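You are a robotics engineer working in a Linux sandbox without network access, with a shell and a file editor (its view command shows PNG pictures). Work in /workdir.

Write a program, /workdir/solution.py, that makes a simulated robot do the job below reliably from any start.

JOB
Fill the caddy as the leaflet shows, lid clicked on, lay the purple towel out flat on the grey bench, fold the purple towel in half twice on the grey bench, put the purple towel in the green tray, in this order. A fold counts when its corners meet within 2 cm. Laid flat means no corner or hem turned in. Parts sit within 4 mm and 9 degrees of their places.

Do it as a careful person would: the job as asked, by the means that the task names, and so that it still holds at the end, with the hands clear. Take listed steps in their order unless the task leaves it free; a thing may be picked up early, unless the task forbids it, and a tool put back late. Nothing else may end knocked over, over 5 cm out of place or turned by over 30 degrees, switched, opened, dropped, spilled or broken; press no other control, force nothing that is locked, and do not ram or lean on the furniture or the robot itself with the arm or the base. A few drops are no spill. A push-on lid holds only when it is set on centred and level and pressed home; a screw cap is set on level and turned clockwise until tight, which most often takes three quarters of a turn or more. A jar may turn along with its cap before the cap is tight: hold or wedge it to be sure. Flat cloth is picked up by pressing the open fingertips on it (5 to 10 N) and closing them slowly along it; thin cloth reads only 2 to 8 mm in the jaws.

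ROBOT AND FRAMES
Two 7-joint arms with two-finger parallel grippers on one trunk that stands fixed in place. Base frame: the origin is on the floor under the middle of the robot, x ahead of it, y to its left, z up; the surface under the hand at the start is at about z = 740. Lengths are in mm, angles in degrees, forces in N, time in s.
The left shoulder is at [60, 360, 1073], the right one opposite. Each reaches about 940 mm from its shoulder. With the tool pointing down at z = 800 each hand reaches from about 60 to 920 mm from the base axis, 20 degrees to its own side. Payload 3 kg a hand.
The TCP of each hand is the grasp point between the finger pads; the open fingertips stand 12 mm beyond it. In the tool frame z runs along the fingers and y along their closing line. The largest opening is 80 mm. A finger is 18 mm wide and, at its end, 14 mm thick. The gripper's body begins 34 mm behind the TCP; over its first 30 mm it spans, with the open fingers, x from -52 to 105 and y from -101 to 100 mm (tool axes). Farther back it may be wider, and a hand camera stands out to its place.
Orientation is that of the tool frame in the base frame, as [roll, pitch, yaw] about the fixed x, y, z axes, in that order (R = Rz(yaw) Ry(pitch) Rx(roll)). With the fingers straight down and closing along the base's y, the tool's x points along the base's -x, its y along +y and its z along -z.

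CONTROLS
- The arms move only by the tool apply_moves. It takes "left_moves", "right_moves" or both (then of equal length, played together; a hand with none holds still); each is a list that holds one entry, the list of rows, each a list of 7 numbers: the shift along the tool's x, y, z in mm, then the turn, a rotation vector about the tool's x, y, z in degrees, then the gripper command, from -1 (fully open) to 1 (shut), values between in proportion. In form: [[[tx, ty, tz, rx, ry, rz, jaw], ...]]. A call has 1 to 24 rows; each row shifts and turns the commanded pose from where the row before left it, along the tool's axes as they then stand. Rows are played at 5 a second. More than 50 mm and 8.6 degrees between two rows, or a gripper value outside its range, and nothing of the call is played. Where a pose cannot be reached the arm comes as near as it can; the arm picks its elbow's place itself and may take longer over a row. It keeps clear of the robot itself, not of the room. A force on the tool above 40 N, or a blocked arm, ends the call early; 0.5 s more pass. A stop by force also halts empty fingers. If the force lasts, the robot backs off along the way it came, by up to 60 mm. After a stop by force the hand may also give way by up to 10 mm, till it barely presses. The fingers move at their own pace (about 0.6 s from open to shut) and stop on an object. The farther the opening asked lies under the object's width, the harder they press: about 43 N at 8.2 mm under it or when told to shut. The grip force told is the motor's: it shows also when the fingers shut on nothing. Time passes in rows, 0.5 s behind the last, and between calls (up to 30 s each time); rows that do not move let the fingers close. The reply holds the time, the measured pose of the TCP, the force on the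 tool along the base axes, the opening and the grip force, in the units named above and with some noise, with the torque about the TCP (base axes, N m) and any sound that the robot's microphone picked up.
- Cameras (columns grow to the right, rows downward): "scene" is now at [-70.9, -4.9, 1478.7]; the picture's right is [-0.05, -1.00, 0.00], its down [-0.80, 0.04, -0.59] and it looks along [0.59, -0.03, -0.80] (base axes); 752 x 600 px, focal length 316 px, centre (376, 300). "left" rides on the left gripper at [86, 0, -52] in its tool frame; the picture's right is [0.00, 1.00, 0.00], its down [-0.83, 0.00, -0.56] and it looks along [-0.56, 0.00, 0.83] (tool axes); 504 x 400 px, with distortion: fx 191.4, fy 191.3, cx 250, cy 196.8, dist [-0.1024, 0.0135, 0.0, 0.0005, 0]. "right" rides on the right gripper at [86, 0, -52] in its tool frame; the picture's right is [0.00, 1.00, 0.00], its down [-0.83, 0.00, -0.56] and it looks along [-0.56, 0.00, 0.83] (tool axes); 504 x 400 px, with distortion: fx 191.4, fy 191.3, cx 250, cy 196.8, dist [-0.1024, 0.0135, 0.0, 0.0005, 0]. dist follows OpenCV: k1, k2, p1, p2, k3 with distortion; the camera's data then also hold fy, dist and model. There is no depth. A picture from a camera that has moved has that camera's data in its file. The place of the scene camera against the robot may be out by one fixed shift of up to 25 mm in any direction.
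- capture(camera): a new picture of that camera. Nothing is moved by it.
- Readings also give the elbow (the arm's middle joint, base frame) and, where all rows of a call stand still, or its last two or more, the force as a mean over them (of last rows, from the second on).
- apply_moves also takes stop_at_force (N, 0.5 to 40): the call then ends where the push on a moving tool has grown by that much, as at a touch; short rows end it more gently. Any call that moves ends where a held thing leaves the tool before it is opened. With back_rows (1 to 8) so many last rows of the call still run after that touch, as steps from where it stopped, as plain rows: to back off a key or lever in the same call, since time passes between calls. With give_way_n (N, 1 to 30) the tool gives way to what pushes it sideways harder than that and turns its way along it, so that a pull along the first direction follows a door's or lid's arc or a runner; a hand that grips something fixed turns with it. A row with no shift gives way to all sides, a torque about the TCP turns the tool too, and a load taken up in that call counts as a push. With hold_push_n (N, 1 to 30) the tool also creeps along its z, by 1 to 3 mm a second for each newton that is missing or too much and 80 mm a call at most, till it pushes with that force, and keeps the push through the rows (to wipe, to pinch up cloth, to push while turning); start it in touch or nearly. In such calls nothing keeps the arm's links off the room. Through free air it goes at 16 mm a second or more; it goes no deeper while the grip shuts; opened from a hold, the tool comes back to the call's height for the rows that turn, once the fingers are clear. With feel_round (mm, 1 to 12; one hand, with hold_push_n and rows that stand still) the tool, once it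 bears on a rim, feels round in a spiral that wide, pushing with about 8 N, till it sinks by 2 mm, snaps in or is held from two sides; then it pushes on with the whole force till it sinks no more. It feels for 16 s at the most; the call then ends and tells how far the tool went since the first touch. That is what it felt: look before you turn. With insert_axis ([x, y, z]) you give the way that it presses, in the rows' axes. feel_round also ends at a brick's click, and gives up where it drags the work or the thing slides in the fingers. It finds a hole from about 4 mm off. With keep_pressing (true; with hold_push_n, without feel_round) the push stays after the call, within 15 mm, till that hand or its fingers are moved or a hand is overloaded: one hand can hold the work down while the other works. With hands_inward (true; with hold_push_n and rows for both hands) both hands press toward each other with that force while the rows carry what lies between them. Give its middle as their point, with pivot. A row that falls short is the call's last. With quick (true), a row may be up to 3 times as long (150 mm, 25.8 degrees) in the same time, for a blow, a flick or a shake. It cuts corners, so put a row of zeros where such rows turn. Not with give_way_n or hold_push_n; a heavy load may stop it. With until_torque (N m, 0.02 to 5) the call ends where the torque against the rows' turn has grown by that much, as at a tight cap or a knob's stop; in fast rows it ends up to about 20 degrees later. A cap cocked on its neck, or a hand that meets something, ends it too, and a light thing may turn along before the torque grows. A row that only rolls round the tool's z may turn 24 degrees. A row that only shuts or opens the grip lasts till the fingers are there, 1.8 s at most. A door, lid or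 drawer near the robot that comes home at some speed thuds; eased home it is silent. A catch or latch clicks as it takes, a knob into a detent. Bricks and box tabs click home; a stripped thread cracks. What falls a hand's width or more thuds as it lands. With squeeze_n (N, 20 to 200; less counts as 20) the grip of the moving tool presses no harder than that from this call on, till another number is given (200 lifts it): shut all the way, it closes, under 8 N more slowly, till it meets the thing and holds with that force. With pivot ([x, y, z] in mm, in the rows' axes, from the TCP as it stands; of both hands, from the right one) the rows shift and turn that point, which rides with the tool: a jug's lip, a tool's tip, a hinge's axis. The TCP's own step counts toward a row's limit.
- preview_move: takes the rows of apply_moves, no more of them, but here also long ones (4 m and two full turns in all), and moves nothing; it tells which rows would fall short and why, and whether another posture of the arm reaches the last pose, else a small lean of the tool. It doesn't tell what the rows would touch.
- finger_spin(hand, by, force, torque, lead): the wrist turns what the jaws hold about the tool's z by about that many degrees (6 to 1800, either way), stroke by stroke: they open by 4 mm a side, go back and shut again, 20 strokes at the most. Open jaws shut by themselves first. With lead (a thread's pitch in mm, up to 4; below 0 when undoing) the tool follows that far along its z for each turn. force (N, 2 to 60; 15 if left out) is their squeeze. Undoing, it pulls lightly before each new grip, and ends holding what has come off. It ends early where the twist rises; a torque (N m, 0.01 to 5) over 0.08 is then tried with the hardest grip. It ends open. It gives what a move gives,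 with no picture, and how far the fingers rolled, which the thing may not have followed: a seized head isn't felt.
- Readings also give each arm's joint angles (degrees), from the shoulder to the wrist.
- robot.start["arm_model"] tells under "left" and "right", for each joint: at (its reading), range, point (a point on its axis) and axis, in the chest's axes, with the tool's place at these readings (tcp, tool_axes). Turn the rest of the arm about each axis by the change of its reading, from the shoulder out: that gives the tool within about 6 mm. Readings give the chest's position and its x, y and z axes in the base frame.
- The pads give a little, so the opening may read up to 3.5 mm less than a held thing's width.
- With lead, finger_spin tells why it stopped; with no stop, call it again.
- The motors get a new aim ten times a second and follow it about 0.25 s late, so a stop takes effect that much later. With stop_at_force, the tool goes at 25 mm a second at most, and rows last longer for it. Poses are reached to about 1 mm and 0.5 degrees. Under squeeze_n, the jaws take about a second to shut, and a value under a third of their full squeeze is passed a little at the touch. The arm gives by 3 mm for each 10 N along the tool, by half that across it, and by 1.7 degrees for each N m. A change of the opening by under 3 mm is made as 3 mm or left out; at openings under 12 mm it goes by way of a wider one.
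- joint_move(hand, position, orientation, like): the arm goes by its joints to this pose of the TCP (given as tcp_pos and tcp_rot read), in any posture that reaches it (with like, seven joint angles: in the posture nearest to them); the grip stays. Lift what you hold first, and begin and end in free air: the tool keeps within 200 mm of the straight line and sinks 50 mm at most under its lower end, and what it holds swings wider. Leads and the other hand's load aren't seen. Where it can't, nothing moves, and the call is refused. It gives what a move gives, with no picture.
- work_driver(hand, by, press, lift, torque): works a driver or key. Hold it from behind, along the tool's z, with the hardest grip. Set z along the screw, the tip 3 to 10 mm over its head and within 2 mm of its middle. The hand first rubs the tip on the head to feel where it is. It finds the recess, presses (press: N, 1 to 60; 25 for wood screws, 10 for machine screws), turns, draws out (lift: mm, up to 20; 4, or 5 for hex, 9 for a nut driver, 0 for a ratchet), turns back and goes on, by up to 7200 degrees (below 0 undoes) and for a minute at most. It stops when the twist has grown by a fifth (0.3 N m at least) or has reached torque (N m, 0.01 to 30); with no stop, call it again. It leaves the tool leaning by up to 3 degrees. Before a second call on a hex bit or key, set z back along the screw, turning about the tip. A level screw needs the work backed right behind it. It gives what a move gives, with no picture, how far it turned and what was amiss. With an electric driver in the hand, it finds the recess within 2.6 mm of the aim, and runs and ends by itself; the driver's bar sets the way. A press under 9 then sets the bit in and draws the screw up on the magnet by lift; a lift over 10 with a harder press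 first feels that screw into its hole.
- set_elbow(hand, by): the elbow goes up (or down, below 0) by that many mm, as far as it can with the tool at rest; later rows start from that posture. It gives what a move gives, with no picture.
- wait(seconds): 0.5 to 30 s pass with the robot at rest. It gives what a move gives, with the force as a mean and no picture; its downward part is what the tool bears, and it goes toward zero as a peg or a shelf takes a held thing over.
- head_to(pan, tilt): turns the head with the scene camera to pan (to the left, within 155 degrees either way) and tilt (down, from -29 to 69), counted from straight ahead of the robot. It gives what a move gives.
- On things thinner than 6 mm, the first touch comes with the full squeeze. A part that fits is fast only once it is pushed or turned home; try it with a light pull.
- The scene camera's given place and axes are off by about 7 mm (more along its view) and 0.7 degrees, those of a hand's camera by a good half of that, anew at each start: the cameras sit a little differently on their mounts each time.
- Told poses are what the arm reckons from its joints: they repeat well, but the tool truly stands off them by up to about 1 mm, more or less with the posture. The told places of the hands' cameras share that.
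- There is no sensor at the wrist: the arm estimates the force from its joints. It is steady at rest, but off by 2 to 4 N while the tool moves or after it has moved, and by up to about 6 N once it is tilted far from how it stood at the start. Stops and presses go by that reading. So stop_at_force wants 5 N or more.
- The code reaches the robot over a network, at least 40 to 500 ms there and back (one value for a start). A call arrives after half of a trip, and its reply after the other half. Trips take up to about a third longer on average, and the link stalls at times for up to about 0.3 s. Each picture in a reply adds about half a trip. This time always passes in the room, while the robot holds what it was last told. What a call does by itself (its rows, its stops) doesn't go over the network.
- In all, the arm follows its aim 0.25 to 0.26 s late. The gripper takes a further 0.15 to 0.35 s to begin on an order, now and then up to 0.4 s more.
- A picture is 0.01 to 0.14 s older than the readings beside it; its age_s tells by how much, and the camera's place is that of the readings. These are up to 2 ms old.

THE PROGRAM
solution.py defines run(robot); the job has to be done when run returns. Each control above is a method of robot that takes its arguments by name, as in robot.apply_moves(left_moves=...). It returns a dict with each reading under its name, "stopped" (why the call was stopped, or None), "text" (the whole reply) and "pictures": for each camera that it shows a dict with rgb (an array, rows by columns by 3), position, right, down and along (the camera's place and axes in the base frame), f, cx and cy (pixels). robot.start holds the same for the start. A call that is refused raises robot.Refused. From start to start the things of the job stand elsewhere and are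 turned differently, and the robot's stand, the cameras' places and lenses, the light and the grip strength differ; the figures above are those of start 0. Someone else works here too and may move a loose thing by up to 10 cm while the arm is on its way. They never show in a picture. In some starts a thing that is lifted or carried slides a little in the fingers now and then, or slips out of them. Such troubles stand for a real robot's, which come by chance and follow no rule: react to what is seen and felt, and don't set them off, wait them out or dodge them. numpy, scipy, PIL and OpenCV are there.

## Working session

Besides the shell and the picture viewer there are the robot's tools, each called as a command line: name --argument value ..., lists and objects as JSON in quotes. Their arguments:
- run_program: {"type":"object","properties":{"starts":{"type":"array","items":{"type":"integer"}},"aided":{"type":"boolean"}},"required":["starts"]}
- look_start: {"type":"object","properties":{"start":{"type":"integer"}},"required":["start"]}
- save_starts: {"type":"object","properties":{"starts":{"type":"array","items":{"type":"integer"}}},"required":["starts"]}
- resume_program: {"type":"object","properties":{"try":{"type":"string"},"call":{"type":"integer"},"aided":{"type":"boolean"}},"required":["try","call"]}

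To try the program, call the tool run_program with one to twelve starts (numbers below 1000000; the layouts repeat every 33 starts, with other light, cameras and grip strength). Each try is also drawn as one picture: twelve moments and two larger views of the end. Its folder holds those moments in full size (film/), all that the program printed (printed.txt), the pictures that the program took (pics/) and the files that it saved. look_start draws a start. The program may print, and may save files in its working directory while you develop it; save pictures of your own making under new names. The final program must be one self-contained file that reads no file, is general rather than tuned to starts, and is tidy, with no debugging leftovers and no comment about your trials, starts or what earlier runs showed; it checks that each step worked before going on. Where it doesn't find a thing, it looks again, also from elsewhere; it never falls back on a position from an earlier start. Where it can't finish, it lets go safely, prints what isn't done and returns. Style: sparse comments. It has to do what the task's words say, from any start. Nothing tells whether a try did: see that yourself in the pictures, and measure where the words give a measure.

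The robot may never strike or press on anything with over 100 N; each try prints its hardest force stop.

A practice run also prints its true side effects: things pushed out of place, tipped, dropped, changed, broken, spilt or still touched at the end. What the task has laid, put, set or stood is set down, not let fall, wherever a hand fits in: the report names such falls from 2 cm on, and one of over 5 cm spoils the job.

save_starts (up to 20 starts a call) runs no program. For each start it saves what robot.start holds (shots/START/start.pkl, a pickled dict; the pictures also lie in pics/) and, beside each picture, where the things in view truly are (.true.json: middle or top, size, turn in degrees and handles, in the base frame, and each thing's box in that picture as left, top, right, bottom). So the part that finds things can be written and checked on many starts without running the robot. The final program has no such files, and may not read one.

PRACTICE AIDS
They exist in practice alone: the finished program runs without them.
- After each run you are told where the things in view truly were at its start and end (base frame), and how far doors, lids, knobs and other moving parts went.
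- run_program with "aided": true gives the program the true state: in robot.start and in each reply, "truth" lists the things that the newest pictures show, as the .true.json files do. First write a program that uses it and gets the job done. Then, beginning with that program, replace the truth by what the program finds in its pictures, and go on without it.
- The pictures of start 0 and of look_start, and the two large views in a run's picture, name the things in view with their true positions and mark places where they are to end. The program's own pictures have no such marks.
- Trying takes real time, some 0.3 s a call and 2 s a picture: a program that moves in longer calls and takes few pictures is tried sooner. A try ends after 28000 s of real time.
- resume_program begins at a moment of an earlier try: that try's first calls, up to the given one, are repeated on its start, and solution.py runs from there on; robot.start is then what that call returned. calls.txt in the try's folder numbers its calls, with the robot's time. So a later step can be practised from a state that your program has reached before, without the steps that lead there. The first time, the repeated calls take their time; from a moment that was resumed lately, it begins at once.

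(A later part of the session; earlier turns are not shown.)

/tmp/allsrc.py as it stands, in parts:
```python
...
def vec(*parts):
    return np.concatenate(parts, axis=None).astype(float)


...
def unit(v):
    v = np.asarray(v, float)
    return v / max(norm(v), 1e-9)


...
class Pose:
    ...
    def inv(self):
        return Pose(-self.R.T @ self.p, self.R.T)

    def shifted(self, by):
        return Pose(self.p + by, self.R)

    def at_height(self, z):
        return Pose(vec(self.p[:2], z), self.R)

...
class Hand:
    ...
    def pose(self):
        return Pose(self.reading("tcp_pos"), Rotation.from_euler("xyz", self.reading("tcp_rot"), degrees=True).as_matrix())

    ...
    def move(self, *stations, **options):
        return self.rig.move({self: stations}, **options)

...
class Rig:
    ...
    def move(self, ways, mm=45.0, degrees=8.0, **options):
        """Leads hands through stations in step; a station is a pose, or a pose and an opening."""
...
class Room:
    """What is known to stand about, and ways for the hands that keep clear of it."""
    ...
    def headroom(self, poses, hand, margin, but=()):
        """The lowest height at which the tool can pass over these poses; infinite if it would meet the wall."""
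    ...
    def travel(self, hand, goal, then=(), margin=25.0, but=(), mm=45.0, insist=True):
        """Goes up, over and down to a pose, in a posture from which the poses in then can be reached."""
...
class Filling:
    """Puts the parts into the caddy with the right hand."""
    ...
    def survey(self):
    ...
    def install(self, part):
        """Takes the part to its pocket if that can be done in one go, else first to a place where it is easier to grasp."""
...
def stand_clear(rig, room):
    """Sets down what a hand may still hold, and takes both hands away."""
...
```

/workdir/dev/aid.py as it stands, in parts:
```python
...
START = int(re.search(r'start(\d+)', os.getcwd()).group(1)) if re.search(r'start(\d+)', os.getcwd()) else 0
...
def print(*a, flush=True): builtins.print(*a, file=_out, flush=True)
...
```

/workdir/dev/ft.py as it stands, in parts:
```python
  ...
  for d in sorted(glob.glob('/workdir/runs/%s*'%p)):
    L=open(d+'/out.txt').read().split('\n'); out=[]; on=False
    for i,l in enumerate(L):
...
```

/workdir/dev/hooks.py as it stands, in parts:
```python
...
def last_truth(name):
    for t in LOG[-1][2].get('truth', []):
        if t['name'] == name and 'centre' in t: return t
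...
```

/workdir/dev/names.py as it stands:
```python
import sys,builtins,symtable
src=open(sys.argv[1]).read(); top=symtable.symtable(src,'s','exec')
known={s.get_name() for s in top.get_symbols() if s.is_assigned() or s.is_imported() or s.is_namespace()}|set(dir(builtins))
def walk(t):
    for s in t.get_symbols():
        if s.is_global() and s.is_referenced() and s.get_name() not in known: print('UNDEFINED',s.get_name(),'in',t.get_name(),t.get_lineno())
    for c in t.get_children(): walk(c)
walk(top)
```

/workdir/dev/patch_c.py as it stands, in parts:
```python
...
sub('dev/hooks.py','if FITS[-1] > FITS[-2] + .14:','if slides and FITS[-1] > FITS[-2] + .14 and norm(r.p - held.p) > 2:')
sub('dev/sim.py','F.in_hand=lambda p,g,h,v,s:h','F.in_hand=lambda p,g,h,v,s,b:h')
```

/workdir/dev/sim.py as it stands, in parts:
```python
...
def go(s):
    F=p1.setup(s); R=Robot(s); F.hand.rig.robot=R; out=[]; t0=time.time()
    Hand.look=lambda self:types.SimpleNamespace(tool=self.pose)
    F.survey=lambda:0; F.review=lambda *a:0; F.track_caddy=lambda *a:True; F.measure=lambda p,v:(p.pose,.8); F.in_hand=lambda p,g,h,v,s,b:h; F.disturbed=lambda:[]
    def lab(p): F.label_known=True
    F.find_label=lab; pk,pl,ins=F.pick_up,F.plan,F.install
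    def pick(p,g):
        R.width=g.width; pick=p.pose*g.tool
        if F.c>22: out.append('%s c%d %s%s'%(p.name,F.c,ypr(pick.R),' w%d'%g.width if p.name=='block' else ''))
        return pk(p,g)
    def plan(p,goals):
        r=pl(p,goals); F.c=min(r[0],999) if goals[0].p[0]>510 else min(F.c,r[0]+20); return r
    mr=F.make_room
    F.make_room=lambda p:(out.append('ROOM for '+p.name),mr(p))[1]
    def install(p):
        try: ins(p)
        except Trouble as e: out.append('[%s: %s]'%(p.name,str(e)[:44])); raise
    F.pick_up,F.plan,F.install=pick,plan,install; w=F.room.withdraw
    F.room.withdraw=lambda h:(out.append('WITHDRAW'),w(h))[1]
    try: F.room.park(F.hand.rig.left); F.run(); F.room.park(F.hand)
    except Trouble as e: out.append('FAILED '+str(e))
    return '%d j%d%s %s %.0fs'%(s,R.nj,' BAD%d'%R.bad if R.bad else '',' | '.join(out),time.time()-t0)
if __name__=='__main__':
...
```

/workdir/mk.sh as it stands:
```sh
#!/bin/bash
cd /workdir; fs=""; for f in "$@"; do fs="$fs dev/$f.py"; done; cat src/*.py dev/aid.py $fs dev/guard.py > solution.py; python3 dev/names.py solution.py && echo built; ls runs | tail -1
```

View /workdir/pics/l1.png

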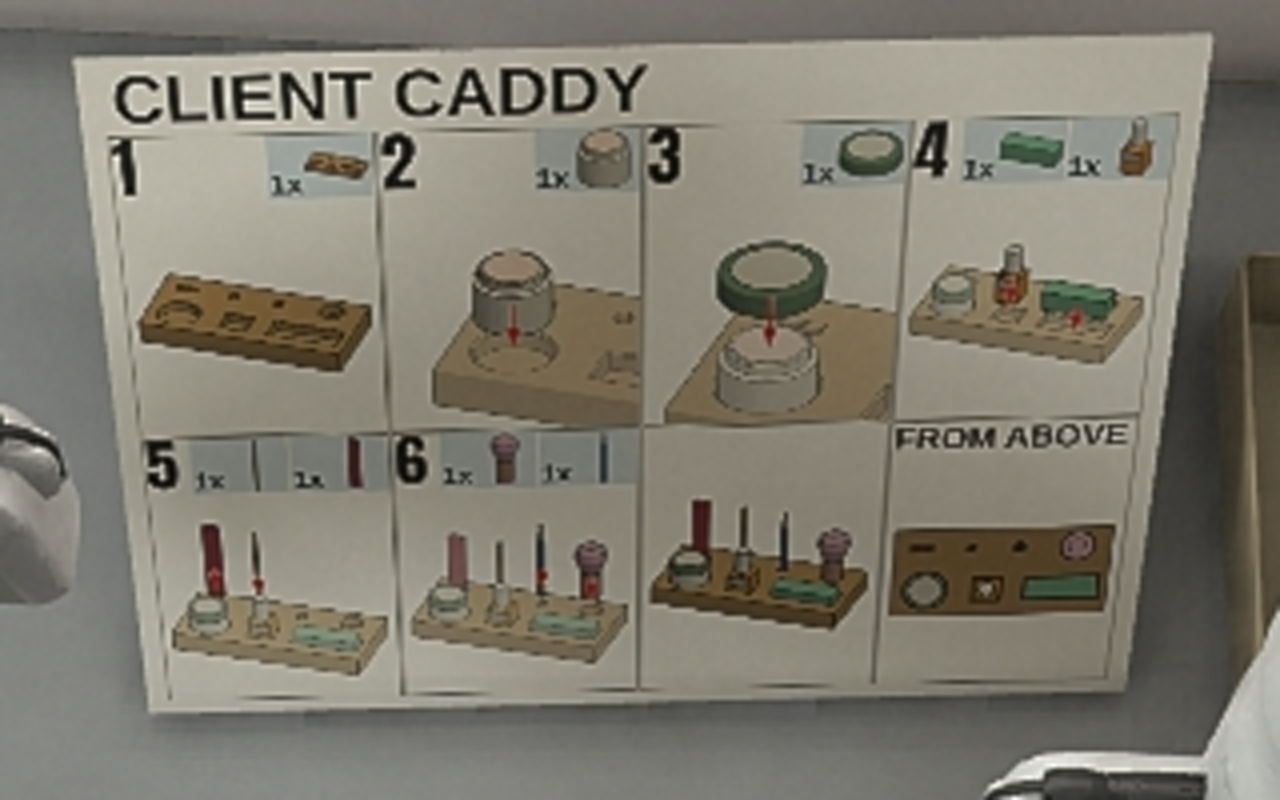

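```bash
cd /workdir; grep -H -E "^>> NOTE slip|^>> NOTE candidates|^>> MISSED|^>> NOT THERE" runs/0[4-9]*_start*/out.txt | sed 's/runs\///; s/\/out.txt//' | cut -c1-200 | tail -40; echo; echo "full filling runs:"; grep -l "^>> END" runs/0[4-9]*_start*/out.txt | wc -l
```

```text
044_start22:>> MISSED block
044_start22:>> MISSED block
044_start31:>> MISSED block
044_start31:>> MISSED block
044_start31:>> MISSED block
044_start31:>> MISSED block
044_start31:>> MISSED block
044_start31:>> MISSED block
045_start15:>> NOTE candidates bottle [([540.0, -289.0, 797.0], 0)] ([539.0, -290.0, 797.0], 0)
045_start5:>> NOTE candidates block [([434.0, -281.0, 760.0], 0)] ([434.0, -279.0, 760.0], 0)
050_start22:>> NOTE candidates file [] ([-62.0, -351.0, 2.0], 90)
050_start22:>> NOTE candidates file [] ([-62.0, -351.0, 2.0], 90)
050_start22:>> NOTE candidates file [] ([-62.0, -351.0, 2.0], 90)
050_start22:>> NOTE candidates file [] ([-62.0, -351.0, 2.0], 90)
050_start22:>> NOTE candidates file [] ([-62.0, -351.0, 2.0], 90)
050_start22:>> NOTE candidates file [] ([-62.0, -351.0, 2.0], 90)
050_start22:>> NOTE candidates file [] ([-62.0, -351.0, 2.0], 90)
050_start22:>> NOTE candidates file [] ([-62.0, -351.0, 2.0], 90)
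050_start22:>> NOTE candidates file [] ([-62.0, -351.0, 2.0], 90)
050_start22:>> NOTE candidates file [] ([-62.0, -351.0, 2.0], 90)
050_start22:>> NOTE candidates file [] ([-62.0, -351.0, 2.0], 90)
050_start22:>> NOTE candidates file [] ([-62.0, -351.0, 2.0], 90)
050_start22:>> NOTE candidates file [] ([-62.0, -351.0, 2.0], 90)
050_start22:>> NOTE candidates file [] ([-62.0, -351.0, 2.0], 90)
050_start22:>> NOTE candidates file [] ([-62.0, -351.0, 2.0], 90)
050_start24:>> NOT THERE
050_start24:>> MISSED block
050_start24:>> NOTE candidates block [([411.0, -476.0, 752.0], 0)] ([412.0, -476.0, 752.0], 0)
050_start5:>> NOTE candidates block [([530.0, -505.0, 752.0], 0)] ([531.0, -505.0, 752.0], 0)
089_start333:>> NOT THERE
089_start333:>> MISSED jar
089_start333:>> NOTE candidates jar [([337.0, -297.0, 765.0], 0), ([662.0, -18.0, 762.0], 93)] ([337.0, -297.0, 765.0], 0)
089_start335:>> NOTE candidates bottle [([540.0, -240.0, 797.0], 0)] ([539.0, -241.0, 797.0], 0)
092_start419:>> NOTE slip jar carry [ 536.5 -180.5  813.4] 0.0
092_start419:>> NOTE candidates jar [([478.0, -182.0, 765.0], 0), ([476.0, -180.0, 769.0], 88)] ([478.0, -182.0, 765.0], 0)
092_start427:>> NOTE candidates jar [([466.0, -187.0, 765.0], 0), ([465.0, -189.0, 768.0], 91)] ([466.0, -188.0, 765.0], 0)

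full filling runs:
34
```

```bash
cd /workdir; cp dev/sim.py /tmp/sim_old.txt; python3 - <<'E'
p='dev/sim.py'; s=open(p).read()
s=s.replace("        try: ins(p)\n","        try: ins(p); order.append(p.name[:2])\n").replace("out=[]; t0","out=[]; order=[]; t0")
s=s.replace("    return '%d j%d%s","    if order!=['ja','li','bl','bo','st','fi','br','pe']: out.append('ORDER '+' '.join(order))\n    return '%d j%d%s")
open(p,'w').write(s)
E
time python3 dev/sim.py 2>&1 | grep -E "ROOM|ORDER|FAIL|\[" | cut -c1-220
```

```text
5 j6 ROOM for block | block c52 -91/-29 w70 12s
22 j9 ROOM for block | ROOM for block | pen c39 0/0 | block c33 -92/42 w24 | ORDER ja li st pe bl bo st fi br pe 15s
31 j16 ROOM for block | ROOM for block | ROOM for block | brush c22 -6/12 | ROOM for block | block c37 166/-29 w70 | WITHDRAW | ORDER ja li pe st fi bl bo st fi br pe 18s
real	3m14.009s
user	5m24.308s
sys	0m0.747s
```

```bash
cd /workdir; ls dev; cat dev/aid.py dev/guard.py dev/cap.py dev/vars.py dev/f2.py 2>/dev/null | head -150
```

```text
60_filling_v1.txt
70_towel_v1.txt
70_towel_v2.txt
70_towel_v3.txt
aid.py
an1.py
b1.py
b2.py
b3.py
b4.py
b5.py
c0.py
c1.py
cal1.py
cam.py
cap.py
col.py
col2.py
e1.py
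e2.py
e3.py
e4.py
ends.py
f1.py
f2.py
felt.py
fin.py
ft.py
g1.py
guard.py
h1.py
hg.py
hooks.py
ih.py
ih2.py
ih3.py
jm.py
k1.py
k2.py
kin.py
l1.py
lab.py
last.py
ledge.py
lg.py
lib0.py
lib1.py
lv.py
m1.py
m2.py
m3.py
m4.py
mock.py
mont.py
mounts.pkl
names.py
o1.py
o2.py
o3.py
o4.py
o5.py
off.py
ov.py
ov1.py
ov2.py
p1.py
p2.py
patch_b.py
patch_c.py
patch_d.py
pin1.py
pk.py
pv.py
q1.py
q2.py
s1.py
seq.py
sh2.py
shapes.py
show.py
sim.py
simp.py
sl.py
sl2.py
st.py
sub.py
sv.py
t1.py
t2.py
t3.py
t4.py
t5.py
th.py
trayin.py
tsim.py
tv.py
tw.py
tw2.py
v1.py
v2.py
v3.py
v4.py
v5.py
v6.py
v7.py
v8.py
vars.py
w1.py
w2.py
w3.py
w4.py
wr.py
x1.py
x10.py
x11.py
x12.py
x13.py
x14.py
x2.py
x20.py
x21.py
x3.py
x4.py
x5.py
x6.py
x7.py
x8.py
x9.py
xc.py
xq.py


# ---- dev aids
import time, pickle
T0 = time.time()
LOG = []
TAG = ['']
_call = Rig.call
SKIP = ('t:', 'left_', 'right_', 'chest', 'head pan', 'taken', 'hardest', 'stops so')
def _traced(self, control, **kw):
    try:
        r = _call(self, control, **kw)
    except Exception as e:
        print('   REFUSED', control, e, flush=True); raise
    self.n = getattr(self, 'n', 0) + 1
    if control == 'capture':
        LOG.append((TAG[0], kw['camera'], dict(r), {k: v for k, v in self.state.items() if k not in ('pictures', 'arm_model')}))
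        return r
    if not VERBOSE[0]: return r
    hs = [h for h in ('left', 'right') if h + '_moves' in kw or kw.get('hand') == h]
    opts = {k: v for k, v in kw.items() if not k.endswith('_moves') and k not in ('hand', 'position', 'orientation', 'like')}
    s = self.state
    print('#%d' % self.n, TAG[0], control[:5], opts or '', 't=%.1f' % s['t'], 'STOP' if r.get('stopped') else '',
          *['| %s p%s f%s gap %.1f gf %.0f q%s e%d' % (h[0], s[h + '_tcp_pos'], [round(x) for x in s[h + '_wrist_force']], s[h + '_finger_gap'], s[h + '_grasp_force'], [round(x) for x in s[h + '_joint angles']], s[h + '_elbow'][1]) for h in hs], 'real %.0f' % (time.time() - T0), flush=True)
    for l in r['text'].split('\n'):
        if l.strip() and not l.startswith(SKIP) and 'joints allow' not in l: print('   !', l.split('; the commanded')[0][:400], flush=True)
    return r
VERBOSE = [True]
Rig.call = _traced
def tag(t): TAG[0] = t
def truth(r, name):
    for t in r.get('truth', []):
        if t['name'] == name and ('centre' in t or 'box' in t): return t
def save_log(name='log.pkl'): pickle.dump(LOG, open(name, 'wb'))
_init = Rig.__init__
def _resume_init(self, robot):
    if 'left_tcp_pos' not in robot.start or 'arm_model' not in robot.start:
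        st = dict(robot.wait(seconds=0.5)); st['arm_model'] = pickle.loads(bytes.fromhex(ARM_MODEL)); robot.start = st
    _init(self, robot)
Rig.__init__ = _resume_init
ARM_MODEL = '80027d71002858040000006c65667471017d7102285802000000617471035d71042847403cb5c28f5c28f647403e1eb851eb851f473fe6b851eb851eb847405560000000000047bfd33333333333334740501147ae147ae147403d70a3d70a3d7165580500000072616e676571055d7106285d71072847c064800000000000474064800000000000655d71082847c058c00000000000474058c00000000000655d71092847c064800000000000474064800000000000655d710a28474018000000000000474065c00000000000655d710b2847c064800000000000474064800000000000655d710c2847c040800000000000474066600000000000655d710d2847c06a20000000000047405dc0000000000065655805000000706f696e74710e5d710f285d71102847404e000000000000474076800000000000470000000000000000655d71112847404e000000000000474076800000000000470000000000000000655d711228474068e33333333333474071bccccccccccd47407114cccccccccd655d71132847407053333333333347406f13333333333347406cfccccccccccd655d7114284740828e666666666647404e8ccccccccccd47406189999999999a655d7115284740828e666666666647404e8ccccccccccd47406189999999999a655d711628474084f4cccccccccd47403199999999999a474040c00000000000656558040000006178697371175d7118285d71192847000000000000000047000000000000000047bff0000000000000655d711a28473fdebedfa43fe5c9473fec10624dd2f1aa470000000000000000655d711b2847bfdc2a9930be0ded473fcedc5d6388659547bfebae147ae147ae655d711c28473fdf58e219652bd4473febe5c91d14e3bd47bf79652bd3c36113655d711d2847bfe91d14e3bcd35b473fdc6a7ef9db22d1473fdbac710cb295ea655d711e28473fdf79a6b50b0f28473febdcc63f14120647bf56f0068db8bac7655d711f2847bf4d7dbf487fcb92473f6205bc01a36e2f473ff000000000000065655806000000736c6964657371205d7121288989898989898965580300000074637071225d712328474084f5999999999a4740314ccccccccccd47c050a00000000000655809000000746f6f6c5f6178657371245d7125285d71262847bff0000000000000473f33a92a3055326147bf4d7dbf487fcb92655d712728473f33a92a30553261473ff000000000000047bf6205bc01a36e2f655d712828473f4d7dbf487fcb9247bf6205bc01a36e2f47bff00000000000006565755805000000726967687471297d712a2868035d712b2847bfe6b851eb851eb847c03635c28f5c28f6473fc0a3d70a3d70a44740618fae147ae148473faeb851eb851eb847404edeb851eb851f47bfe33333333333336568055d712c285d712d2847c064800000000000474064800000000000655d712e2847c058c00000000000474058c00000000000655d712f2847c064800000000000474064800000000000655d713028474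018000000000000474065c00000000000655d71312847c064800000000000474064800000000000655d71322847c040800000000000474066600000000000655d71332847c06a20000000000047405dc000000000006565680e5d7134285d71352847404e00000000000047c076800000000000470000000000000000655d71362847404e00000000000047c076800000000000470000000000000000655d71372847c04dc0000000000047c076680000000000474072480000000000655d713828474030e6666666666647c07674cccccccccd4740743b3333333333655d713928474078a1999999999a47c076b3333333333347406ad00000000000655d713a28474078a1999999999a47c076b3333333333347406ad00000000000655d713b2847407e21999999999a47c076c3333333333347405ad9999999999a656568175d713c285d713d28470000000000000000470000000000000000473ff0000000000000655d713e28473f8999999999999a473fefff2e48e8a71e470000000000000000655d713f2847bfd832ca57a786c2473f73404ea4a8c155473feda027525460aa655d714028473f85182a9930be0e473fefff2e48e8a71e47bf4d7dbf487fcb92655d714128473fec2de00d1b717647bf8374bc6a7ef9db47bfde52bd3c361134655d714228473f85e9e1b089a027473fefff2e48e8a71e470000000000000000655d71432847bf33a92a3055326147000000000000000047bff0000000000000656568205d714428898989898989896568225d71452847407e21999999999a47c076c3333333333347401d99999999999a6568245d7146285d71472847bff0000000000000473f33a92a30553261473f33a92a30553261655d714828473f33a92a30553261473ff0000000000000470000000000000000655d71492847bf33a92a3055326147000000000000000047bff0000000000000656575752e'
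import os, re, builtins
START = int(re.search(r'start(\d+)', os.getcwd()).group(1)) if re.search(r'start(\d+)', os.getcwd()) else 0
_out = open('out.txt', 'w')
def print(*a, flush=True): builtins.print(*a, file=_out, flush=True)
RUN = int(re.search(r'(\d+)_start', os.getcwd()).group(1)) if re.search(r'(\d+)_start', os.getcwd()) else 0
_run = run
def run(robot):
    import traceback
    try: _run(robot)
    except Exception:
        print('>> CRASH', ' | '.join(l.strip() for l in traceback.format_exc().split('\n')[-7:] if l.strip() and '~' not in l and '^' not in l))
    finally: save_log()
class Cap(Exception): pass
_c3 = Rig.call
def _capped(self, control, **kw):
    if self.state['t'] > CAP: raise Cap('time cap')
    return _c3(self, control, **kw)
Rig.call = _capped
CAP = 900
R0 = 87
VARS = [dict(), dict(push=14, o=60)]
_frun = Filling.run
def frun(self):
    try: _frun(self)
    finally:
        self.room.look_from(self.hand, [eye_at(self.caddy.pose([-40, 0, 240]), down(0, 20))])
        c = last_truth('wooden caddy'); C = Pose([*c['centre'][:2], 748], yawed(c['yaw'] + 90)); s = []
        for p in self.parts.values():
            t = last_truth(NAMES[p.name])
            s.append('%s %s' % (p.name, t and '%s t%.0f%s' % (ii(C.inv()(t['centre']) - p.seat - p.middle), t['tilt'], ' y%.0f' % wrap(t['yaw'] - c['yaw'], 360 / len(p.turns)) if p.period else '')))
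        print('>> END t=%.0f' % self.hand.rig.state['t'], '; '.join(s))
        WALL[0] = self.room
Filling.run = frun
```

```bash
cd /workdir; cat > dev/dr.py <<'E'
CAP = 330
WHICH = {508: 'bottle', 509: 'brush', 510: 'stick', 511: 'file', 512: 'pen', 513: 'lid', 514: 'bottle', 515: 'block'}
def ii(v): return '[%s]' % ','.join('%d' % round(x) for x in v)
_pk = Filling.pick_up
DROPPED = []
def pk(self, part, grasp):
    held = _pk(self, part, grasp)
    if held is not None and part.name == WHICH[START] and not DROPPED:
        DROPPED.append(1); hand = self.hand; o = hand.opening
        goal = Pose(vec(.5 * (hand.aim.p + self.caddy.pose(part.seat))[:2], hand.aim.p[2] + (0 if part.pin else 25)), hand.aim.R)
        self.room.travel(hand, goal.at_height(max(goal.p[2], self.room.headroom([goal], hand, 12))), margin=12)
        way = unit((self.caddy.pose(part.seat) - hand.aim.p) * [1, 1, 0])
        hand.move(*[(hand.aim.shifted(way * 7 * i), grasp.opening) for i in range(1, 5)], (hand.aim.shifted(way * 28), o))
        print('>> TESTDROP', part.name, hand.pose.p)
    return held
Filling.pick_up = pk
def run(robot):
    rig = Rig(robot); room = Room(rig); stand_clear(rig, room)
    F = Filling(rig, room); F.survey(); name = WHICH[START]
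    try:
        for n in ['jar'] * (name == 'lid') + [name]:
            for k in range(2):
                try: F.install(F.parts[n]); break
                except Trouble as e: print('>> FAILED', e)
    finally:
        t = last_truth(NAMES[name]); print('>> END t=%.0f' % rig.state['t'], name, t and (ii(F.caddy.pose.inv()(t['centre']) - F.parts[name].seat - F.parts[name].middle), t['tilt'], t['yaw']))
E
./mk.sh hooks cap dr
```

```text
built
093_start507
```

run_program --starts '[508,509,510,511,512,513,514,515]' --aided true

```text
start 508: the program ran to its end; ended at 113 s after 65 calls; force stops 0; side effects: none; picture: runs/094_start508/film.png
truly, at the start (base frame, mm): hand cream jar middle [453.0, -173.0, 765.0], turned -90.0 degrees; nail oil bottle middle [373.0, -287.0, 781.0], turned 59.0 degrees; sanding block middle [327.0, -433.0, 752.0], turned -169.0 degrees; nail file middle [316.0, -275.0, 805.0], turned -90.0 degrees; cuticle stick middle [317.0, -312.0, 805.0], turned -90.0 degrees; dotting pen middle [318.0, -352.0, 806.0], turned -90.0 degrees; dusting brush middle [400.0, -344.0, 787.0], turned 45.0 degrees; cream jar lid middle [373.0, -170.0, 754.0], turned -9.0 degrees; purple towel middle [444.0, 48.0, 754.0], its own corners [[460.0, 60.0, 743.0], [557.0, -28.0, 746.0], [390.0, -109.0, 743.0], [325.0, 146.0, 743.0]], 48% lying open; grey bench top [648.0, 52.0, 740.0], turned -90.0 degrees; green tray top [441.0, 337.0, 744.0], turned -73.0 degrees; wooden caddy middle [558.0, -253.0, 762.0], turned -90.0 degrees; caddy work board middle [453.0, -253.0, 755.0], turned -90.0 degrees; green tray middle [441.0, 337.0, 749.0], turned -73.0 degrees
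truly, at the end (base frame, mm): hand cream jar middle [453.0, -173.0, 765.0], turned -90.0 degrees; nail oil bottle middle [537.0, -240.0, 797.0], turned -90.0 degrees; sanding block middle [327.0, -433.0, 752.0], turned -169.0 degrees; nail file middle [316.0, -275.0, 805.0], turned -90.0 degrees; cuticle stick middle [317.0, -312.0, 805.0], turned -90.0 degrees; dotting pen middle [318.0, -352.0, 806.0], turned -90.0 degrees; dusting brush middle [400.0, -344.0, 787.0], turned 45.0 degrees; cream jar lid middle [373.0, -170.0, 754.0], turned -9.0 degrees; purple towel middle [444.0, 48.0, 754.0], its own corners [[460.0, 60.0, 743.0], [557.0, -28.0, 746.0], [390.0, -109.0, 743.0], [325.0, 146.0, 743.0]], 48% lying open; grey bench top [648.0, 52.0, 740.0], turned -90.0 degrees; green tray top [441.0, 337.0, 744.0], turned -73.0 degrees; wooden caddy middle [558.0, -253.0, 762.0], turned -90.0 degrees; caddy work board middle [453.0, -253.0, 755.0], turned -90.0 degrees; caddy leaflet middle [769.0, -17.0, 873.0], turned -84.0 degrees; green tray middle [441.0, 337.0, 749.0], turned -73.0 degrees; laundry bin middle [805.0, -369.0, 770.0], turned -88.0 degrees

start 509: the program ran to its end; ended at 85 s after 57 calls; force stops 0; side effects: none; picture: runs/094_start509/film.png
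truly, at the start (base frame, mm): hand cream jar middle [453.0, -173.0, 765.0], turned -90.0 degrees; nail oil bottle middle [453.0, -248.0, 781.0], turned -90.0 degrees; sanding block middle [299.0, -149.0, 760.0], turned 136.0 degrees; nail file middle [316.0, -275.0, 805.0], turned -90.0 degrees; cuticle stick middle [317.0, -312.0, 805.0], turned -90.0 degrees; dotting pen middle [318.0, -352.0, 806.0], turned -90.0 degrees; dusting brush middle [372.0, -316.0, 787.0], turned 140.0 degrees; cream jar lid middle [388.0, -213.0, 754.0], turned -90.0 degrees; purple towel middle [444.0, 48.0, 754.0], its own corners [[460.0, 60.0, 743.0], [557.0, -28.0, 746.0], [390.0, -109.0, 743.0], [325.0, 146.0, 743.0]], 48% lying open; grey bench top [648.0, 52.0, 740.0], turned -90.0 degrees; green tray top [488.0, 324.0, 744.0], turned -72.0 degrees; caddy work board middle [453.0, -253.0, 755.0], turned -90.0 degrees; wooden caddy middle [558.0, -253.0, 762.0], turned -90.0 degrees; caddy leaflet middle [819.0, -49.0, 873.0], turned -86.0 degrees; green tray middle [488.0, 324.0, 749.0], turned -72.0 degrees
truly, at the end (base frame, mm): hand cream jar middle [453.0, -173.0, 765.0], turned -90.0 degrees; nail oil bottle middle [453.0, -248.0, 781.0], turned -90.0 degrees; sanding block middle [299.0, -149.0, 760.0], turned 136.0 degrees; nail file middle [316.0, -275.0, 805.0], turned -90.0 degrees; cuticle stick middle [317.0, -312.0, 805.0], turned -90.0 degrees; dotting pen middle [318.0, -352.0, 806.0], turned -90.0 degrees; dusting brush middle [586.0, -326.0, 803.0], turned 139.0 degrees; cream jar lid middle [388.0, -213.0, 754.0], turned -90.0 degrees; purple towel middle [444.0, 48.0, 754.0], its own corners [[460.0, 60.0, 743.0], [557.0, -28.0, 746.0], [390.0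, -109.0, 743.0], [325.0, 146.0, 743.0]], 48% lying open; grey bench top [648.0, 52.0, 740.0], turned -90.0 degrees; green tray top [488.0, 324.0, 744.0], turned -72.0 degrees; wooden caddy middle [558.0, -253.0, 762.0], turned -90.0 degrees; caddy work board middle [453.0, -253.0, 755.0], turned -90.0 degrees; laundry bin middle [806.0, -415.0, 770.0], turned -88.0 degrees; green tray middle [488.0, 324.0, 749.0], turned -72.0 degrees; caddy leaflet middle [819.0, -49.0, 873.0], turned -86.0 degrees

start 510: the program ran to its end; ended at 331 s after 190 calls; force stops 0; side effects: none; picture: runs/094_start510/film.png
truly, at the start (base frame, mm): hand cream jar middle [453.0, -223.0, 765.0], turned -90.0 degrees; nail oil bottle middle [457.0, -340.0, 781.0], turned -106.0 degrees; sanding block middle [313.0, -204.0, 760.0], turned -54.0 degrees; nail file middle [316.0, -325.0, 805.0], turned -90.0 degrees; cuticle stick middle [317.0, -362.0, 805.0], turned -90.0 degrees; dotting pen middle [318.0, -402.0, 806.0], turned -90.0 degrees; dusting brush middle [365.0, -320.0, 787.0], turned 162.0 degrees; cream jar lid middle [388.0, -263.0, 754.0], turned -90.0 degrees; purple towel middle [444.0, -2.0, 754.0], its own corners [[460.0, 10.0, 743.0], [557.0, -78.0, 746.0], [390.0, -159.0, 743.0], [326.0, 96.0, 743.0]], 48% lying open; grey bench top [648.0, 2.0, 740.0], turned -90.0 degrees; green tray top [445.0, 301.0, 744.0], turned -89.0 degrees; wooden caddy middle [558.0, -303.0, 762.0], turned -90.0 degrees; caddy work board middle [453.0, -303.0, 755.0], turned -90.0 degrees; laundry bin middle [781.0, -433.0, 770.0], turned -94.0 degrees; green tray middle [445.0, 301.0, 749.0], turned -89.0 degrees; caddy leaflet middle [750.0, -82.0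, 873.0], turned -88.0 degrees
truly, at the end (base frame, mm): hand cream jar middle [368.0, -398.0, 765.0], turned -148.0 degrees; nail oil bottle middle [457.0, -340.0, 781.0], turned -106.0 degrees; sanding block middle [418.0, -398.0, 760.0], turned -45.0 degrees; nail file middle [316.0, -325.0, 805.0], turned -90.0 degrees; cuticle stick middle [440.0, -260.0, 751.0], turned -162.0 degrees; dotting pen middle [318.0, -402.0, 806.0], turned -90.0 degrees; dusting brush middle [365.0, -320.0, 787.0], turned 162.0 degrees; cream jar lid middle [476.0, -398.0, 754.0], turned -164.0 degrees; purple towel middle [444.0, -2.0, 754.0], its own corners [[460.0, 10.0, 743.0], [557.0, -78.0, 746.0], [390.0, -159.0, 743.0], [326.0, 96.0, 743.0]], 48% lying open; grey bench top [648.0, 2.0, 740.0], turned -90.0 degrees; green tray top [445.0, 301.0, 744.0], turned -89.0 degrees; caddy work board middle [453.0, -303.0, 755.0], turned -90.0 degrees; wooden caddy middle [558.0, -303.0, 762.0], turned -90.0 degrees; intake grille middle [551.0, -233.0, 548.0], turned -90.0 degrees; green tray middle [445.0, 301.0, 749.0], turned -89.0 degrees; caddy leaflet middle [750.0, -82.0, 873.0], turned -88.0 degrees

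start 511: the program ran to its end; ended at 330 s after 202 calls; force stops 0; side effects: none; picture: runs/094_start511/film.png
truly, at the start (base frame, mm): hand cream jar middle [453.0, -173.0, 765.0], turned -90.0 degrees; nail oil bottle middle [464.0, -225.0, 781.0], turned 93.0 degrees; sanding block middle [304.0, -177.0, 760.0], turned -81.0 degrees; nail file middle [316.0, -275.0, 805.0], turned -90.0 degrees; cuticle stick middle [317.0, -312.0, 805.0], turned -90.0 degrees; dotting pen middle [318.0, -352.0, 806.0], turned -90.0 degrees; dusting brush middle [394.0, -278.0, 787.0], turned -144.0 degrees; cream jar lid middle [388.0, -213.0, 754.0], turned -90.0 degrees; purple towel middle [444.0, 48.0, 754.0], its own corners [[460.0, 60.0, 743.0], [557.0, -28.0, 746.0], [390.0, -109.0, 743.0], [325.0, 146.0, 743.0]], 48% lying open; grey bench top [648.0, 52.0, 740.0], turned -90.0 degrees; green tray top [457.0, 389.0, 744.0], turned -75.0 degrees; wooden caddy middle [558.0, -253.0, 762.0], turned -90.0 degrees; caddy work board middle [453.0, -253.0, 755.0], turned -90.0 degrees; caddy leaflet middle [800.0, 59.0, 873.0], turned -109.0 degrees; pink t-shirt middle [762.0, 486.0, 775.0], its own corners (two of the hem, then the upper outer ends) [[786.0, 426.0, 741.0], [739.0, 476.0, 741.0], [772.0, 593.0, 741.0], [800.0, 510.0, 741.0]], the middle of its top edge [783.0, 502.0, 817.0], 17% lying open; green tray middle [457.0, 389.0, 749.0], turned -75.0 degrees
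truly, at the end (base frame, mm): hand cream jar middle [454.0, -173.0, 765.0], turned -90.0 degrees; nail oil bottle middle [464.0, -225.0, 781.0], turned 92.0 degrees; sanding block middle [305.0, -177.0, 760.0], turned -81.0 degrees; nail file middle [380.0, -187.0, 757.0], turned 6.0 degrees; cuticle stick middle [317.0, -312.0, 805.0], turned -90.0 degrees; dotting pen middle [318.0, -352.0, 806.0], turned -90.0 degrees; dusting brush middle [394.0, -278.0, 787.0], turned -144.0 degrees; cream jar lid middle [389.0, -213.0, 754.0], turned -90.0 degrees; purple towel middle [444.0, 48.0, 754.0], its own corners [[460.0, 60.0, 743.0], [557.0, -28.0, 746.0], [390.0, -109.0, 743.0], [325.0, 146.0, 743.0]], 48% lying open; grey bench top [648.0, 52.0, 740.0], turned -90.0 degrees; green tray top [457.0, 389.0, 744.0], turned -75.0 degrees; caddy work board middle [453.0, -253.0, 755.0], turned -90.0 degrees; wooden caddy middle [558.0, -253.0, 762.0], turned -90.0 degrees; green tray middle [457.0, 389.0, 749.0], turned -75.0 degrees; caddy leaflet middle [800.0, 59.0, 873.0], turned -109.0 degrees; laundry bin middle [848.0, -368.0, 770.0], turned -115.0 degrees

start 512: the program ran to its end; ended at 139 s after 122 calls; force stops 0; side effects: none; picture: runs/094_start512/film.png
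truly, at the start (base frame, mm): hand cream jar middle [453.0, -173.0, 765.0], turned -90.0 degrees; nail oil bottle middle [353.0, -300.0, 781.0], turned 117.0 degrees; sanding block middle [297.0, -181.0, 760.0], turned 110.0 degrees; nail file middle [316.0, -275.0, 805.0], turned -90.0 degrees; cuticle stick middle [317.0, -312.0, 805.0], turned -90.0 degrees; dotting pen middle [318.0, -352.0, 806.0], turned -90.0 degrees; dusting brush middle [407.0, -291.0, 787.0], turned 65.0 degrees; cream jar lid middle [377.0, -199.0, 754.0], turned 147.0 degrees; purple towel middle [444.0, 48.0, 754.0], its own corners [[460.0, 60.0, 743.0], [557.0, -28.0, 746.0], [390.0, -109.0, 743.0], [325.0, 146.0, 743.0]], 48% lying open; grey bench top [648.0, 52.0, 740.0], turned -90.0 degrees; green tray top [476.0, 382.0, 744.0], turned -108.0 degrees; wooden caddy middle [558.0, -253.0, 762.0], turned -90.0 degrees; caddy work board middle [453.0, -253.0, 755.0], turned -90.0 degrees; laundry bin middle [803.0, -402.0, 770.0], turned -94.0 degrees; caddy leaflet middle [816.0, -6.0, 873.0], turned -75.0 degrees; green tray middle [476.0, 382.0, 749.0], turned -108.0 degrees
truly, at the end (base frame, mm): hand cream jar middle [453.0, -173.0, 765.0], turned -90.0 degrees; nail oil bottle middle [353.0, -300.0, 781.0], turned 117.0 degrees; sanding block middle [297.0, -181.0, 760.0], turned 110.0 degrees; nail file middle [316.0, -275.0, 805.0], turned -90.0 degrees; cuticle stick middle [317.0, -312.0, 805.0], turned -90.0 degrees; dotting pen middle [459.0, -309.0, 804.0], turned -90.0 degrees; dusting brush middle [407.0, -291.0, 787.0], turned 65.0 degrees; cream jar lid middle [377.0, -199.0, 754.0], turned 147.0 degrees; purple towel middle [444.0, 48.0, 754.0], its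 own corners [[460.0, 60.0, 743.0], [557.0, -28.0, 746.0], [390.0, -109.0, 743.0], [325.0, 146.0, 743.0]], 48% lying open; grey bench top [648.0, 52.0, 740.0], turned -90.0 degrees; green tray top [476.0, 382.0, 744.0], turned -108.0 degrees; caddy work board middle [453.0, -253.0, 755.0], turned -90.0 degrees; wooden caddy middle [558.0, -253.0, 762.0], turned -90.0 degrees; green tray middle [476.0, 382.0, 749.0], turned -108.0 degrees; laundry bin middle [803.0, -402.0, 770.0], turned -94.0 degrees; pink t-shirt middle [762.0, 486.0, 775.0], its own corners (two of the hem, then the upper outer ends) [[786.0, 426.0, 741.0], [739.0, 476.0, 741.0], [772.0, 593.0, 741.0], [800.0, 510.0, 741.0]], the middle of its top edge [783.0, 502.0, 817.0], 17% lying open

start 513: the program ran to its end; ended at 266 s after 198 calls; force stops 0; side effects: none; picture: runs/094_start513/film.png
truly, at the start (base frame, mm): hand cream jar middle [453.0, -173.0, 765.0], turned -90.0 degrees; nail oil bottle middle [352.0, -307.0, 781.0], turned 85.0 degrees; sanding block middle [289.0, -155.0, 760.0], turned 116.0 degrees; nail file middle [316.0, -275.0, 805.0], turned -90.0 degrees; cuticle stick middle [317.0, -312.0, 805.0], turned -90.0 degrees; dotting pen middle [318.0, -352.0, 806.0], turned -90.0 degrees; dusting brush middle [424.0, -295.0, 787.0], turned 85.0 degrees; cream jar lid middle [388.0, -213.0, 754.0], turned -90.0 degrees; purple towel middle [444.0, 48.0, 754.0], its own corners [[460.0, 60.0, 743.0], [557.0, -28.0, 746.0], [390.0, -109.0, 743.0], [325.0, 146.0, 743.0]], 48% lying open; grey bench top [648.0, 52.0, 740.0], turned -90.0 degrees; green tray top [469.0, 335.0, 744.0], turned -71.0 degrees; wooden caddy middle [558.0, -253.0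, 762.0], turned -90.0 degrees; caddy work board middle [453.0, -253.0, 755.0], turned -90.0 degrees; green tray middle [469.0, 335.0, 749.0], turned -71.0 degrees; caddy leaflet middle [796.0, -7.0, 873.0], turned -89.0 degrees; laundry bin middle [787.0, -397.0, 770.0], turned -85.0 degrees
truly, at the end (base frame, mm): hand cream jar middle [567.0, -180.0, 781.0], turned -57.0 degrees; nail oil bottle middle [352.0, -307.0, 781.0], turned 85.0 degrees; sanding block middle [283.0, -156.0, 759.0], turned 114.0 degrees; nail file middle [315.0, -275.0, 805.0], turned -90.0 degrees; cuticle stick middle [316.0, -310.0, 805.0], turned -90.0 degrees; dotting pen middle [318.0, -353.0, 806.0], turned -90.0 degrees; dusting brush middle [424.0, -295.0, 787.0], turned 85.0 degrees; cream jar lid middle [564.0, -180.0, 805.0], turned -86.0 degrees; purple towel middle [444.0, 48.0, 754.0], its own corners [[460.0, 60.0, 743.0], [557.0, -28.0, 746.0], [390.0, -109.0, 743.0], [325.0, 146.0, 743.0]], 48% lying open; grey bench top [648.0, 52.0, 740.0], turned -90.0 degrees; green tray top [469.0, 335.0, 744.0], turned -71.0 degrees; wooden caddy middle [575.0, -254.0, 762.0], turned -99.0 degrees; caddy leaflet middle [796.0, -7.0, 873.0], turned -89.0 degrees; green tray middle [469.0, 335.0, 749.0], turned -71.0 degrees; caddy work board middle [453.0, -253.0, 755.0], turned -90.0 degrees; laundry bin middle [787.0, -397.0, 770.0], turned -85.0 degrees

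start 514: the program ran to its end; ended at 93 s after 63 calls; force stops 0; side effects: none; picture: runs/094_start514/film.png
truly, at the start (base frame, mm): hand cream jar middle [458.0, -311.0, 765.0], turned -134.0 degrees; nail oil bottle middle [377.0, -381.0, 781.0], turned 129.0 degrees; sanding block middle [263.0, -274.0, 752.0], turned 101.0 degrees; nail file middle [316.0, -375.0, 805.0], turned -90.0 degrees; cuticle stick middle [317.0, -412.0, 805.0], turned -90.0 degrees; dotting pen middle [318.0, -452.0, 806.0], turned -90.0 degrees; dusting brush middle [460.0, -436.0, 787.0], turned 50.0 degrees; cream jar lid middle [389.0, -284.0, 754.0], turned 151.0 degrees; purple towel middle [444.0, -52.0, 754.0], its own corners [[460.0, -40.0, 743.0], [557.0, -128.0, 746.0], [390.0, -209.0, 743.0], [326.0, 46.0, 743.0]], 48% lying open; grey bench top [648.0, -48.0, 740.0], turned -90.0 degrees; green tray top [470.0, 255.0, 744.0], turned -112.0 degrees; wooden caddy middle [558.0, -353.0, 762.0], turned -90.0 degrees; caddy work board middle [453.0, -353.0, 755.0], turned -90.0 degrees; green tray middle [470.0, 255.0, 749.0], turned -112.0 degrees; laundry bin middle [808.0, -490.0, 770.0], turned -90.0 degrees
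truly, at the end (base frame, mm): hand cream jar middle [458.0, -311.0, 765.0], turned -134.0 degrees; nail oil bottle middle [538.0, -341.0, 797.0], turned -89.0 degrees; sanding block middle [263.0, -274.0, 752.0], turned 101.0 degrees; nail file middle [316.0, -375.0, 805.0], turned -90.0 degrees; cuticle stick middle [317.0, -412.0, 805.0], turned -90.0 degrees; dotting pen middle [318.0, -452.0, 806.0], turned -90.0 degrees; dusting brush middle [460.0, -436.0, 787.0], turned 50.0 degrees; cream jar lid middle [389.0, -284.0, 754.0], turned 151.0 degrees; purple towel middle [444.0, -52.0, 754.0], its own corners [[460.0, -40.0, 743.0], [557.0, -128.0, 746.0], [390.0, -209.0, 743.0], [326.0, 46.0, 743.0]], 48% lying open; grey bench top [648.0, -48.0, 740.0], turned -90.0 degrees; green tray top [470.0, 255.0, 744.0], turned -112.0 degrees; wooden caddy middle [558.0, -353.0, 762.0], turned -90.0 degrees; caddy work board middle [453.0, -353.0, 755.0], turned -90.0 degrees; laundry bin middle [808.0, -490.0, 770.0], turned -90.0 degrees; caddy leaflet middle [809.0, -100.0, 873.0], turned -87.0 degrees; green tray middle [470.0, 255.0, 749.0], turned -112.0 degrees

start 515: the program ran to its end; ended at 190 s after 142 calls; force stops 0; side effects: none; picture: runs/094_start515/film.png
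truly, at the start (base frame, mm): hand cream jar middle [389.0, -154.0, 765.0], turned 94.0 degrees; nail oil bottle middle [409.0, -219.0, 781.0], turned 161.0 degrees; sanding block middle [301.0, -173.0, 760.0], turned -134.0 degrees; nail file middle [316.0, -275.0, 805.0], turned -90.0 degrees; cuticle stick middle [316.0, -312.0, 805.0], turned -90.0 degrees; dotting pen middle [318.0, -352.0, 806.0], turned -90.0 degrees; dusting brush middle [395.0, -286.0, 787.0], turned -137.0 degrees; cream jar lid middle [464.0, -189.0, 754.0], turned 72.0 degrees; purple towel middle [444.0, 48.0, 754.0], its own corners [[460.0, 60.0, 743.0], [557.0, -28.0, 746.0], [390.0, -109.0, 743.0], [326.0, 146.0, 743.0]], 48% lying open; grey bench top [648.0, 52.0, 740.0], turned -90.0 degrees; green tray top [455.0, 329.0, 744.0], turned -58.0 degrees; green tray middle [455.0, 329.0, 749.0], turned -58.0 degrees; wooden caddy middle [558.0, -253.0, 762.0], turned -90.0 degrees; caddy work board middle [453.0, -253.0, 755.0], turned -90.0 degrees; caddy leaflet middle [820.0, -39.0, 873.0], turned -96.0 degrees; pink t-shirt middle [762.0, 485.0, 775.0], its own corners (two of the hem, then the upper outer ends) [[786.0, 425.0, 741.0], [739.0, 476.0, 741.0], [772.0, 593.0, 741.0], [801.0, 510.0, 741.0]], the middle of its top edge [784.0, 501.0, 817.0], 17% lying open
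truly, at the end (base frame, mm): hand cream jar middle [389.0, -154.0, 765.0], turned 94.0 degrees; nail oil bottle middle [409.0, -219.0, 781.0], turned 161.0 degrees; sanding block middle [433.0, -241.0, 760.0], turned -134.0 degrees; cuticle stick middle [587.0, -225.0, 807.0], turned 45.0 degrees; dotting pen middle [585.0, -270.0, 808.0], turned 150.0 degrees; dusting brush middle [395.0, -286.0, 787.0], turned -137.0 degrees; cream jar lid middle [464.0, -189.0, 754.0], turned 72.0 degrees; purple towel middle [444.0, 48.0, 754.0], its own corners [[460.0, 60.0, 743.0], [557.0, -28.0, 746.0], [390.0, -109.0, 743.0], [326.0, 146.0, 743.0]], 48% lying open; grey bench top [648.0, 52.0, 740.0], turned -90.0 degrees; green tray top [455.0, 329.0, 744.0], turned -58.0 degrees; wooden caddy middle [558.0, -253.0, 762.0], turned -90.0 degrees; caddy work board middle [453.0, -253.0, 755.0], turned -90.0 degrees; green tray middle [455.0, 329.0, 749.0], turned -58.0 degrees; laundry bin middle [828.0, -381.0, 770.0], turned -91.0 degrees; caddy leaflet middle [820.0, -39.0, 873.0], turned -96.0 degrees; pink t-shirt middle [762.0, 485.0, 775.0], its own corners (two of the hem, then the upper outer ends) [[786.0, 425.0, 741.0], [739.0, 476.0, 741.0], [772.0, 593.0, 741.0], [801.0, 510.0, 741.0]], the middle of its top edge [784.0, 501.0, 817.0], 17% lying open
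```

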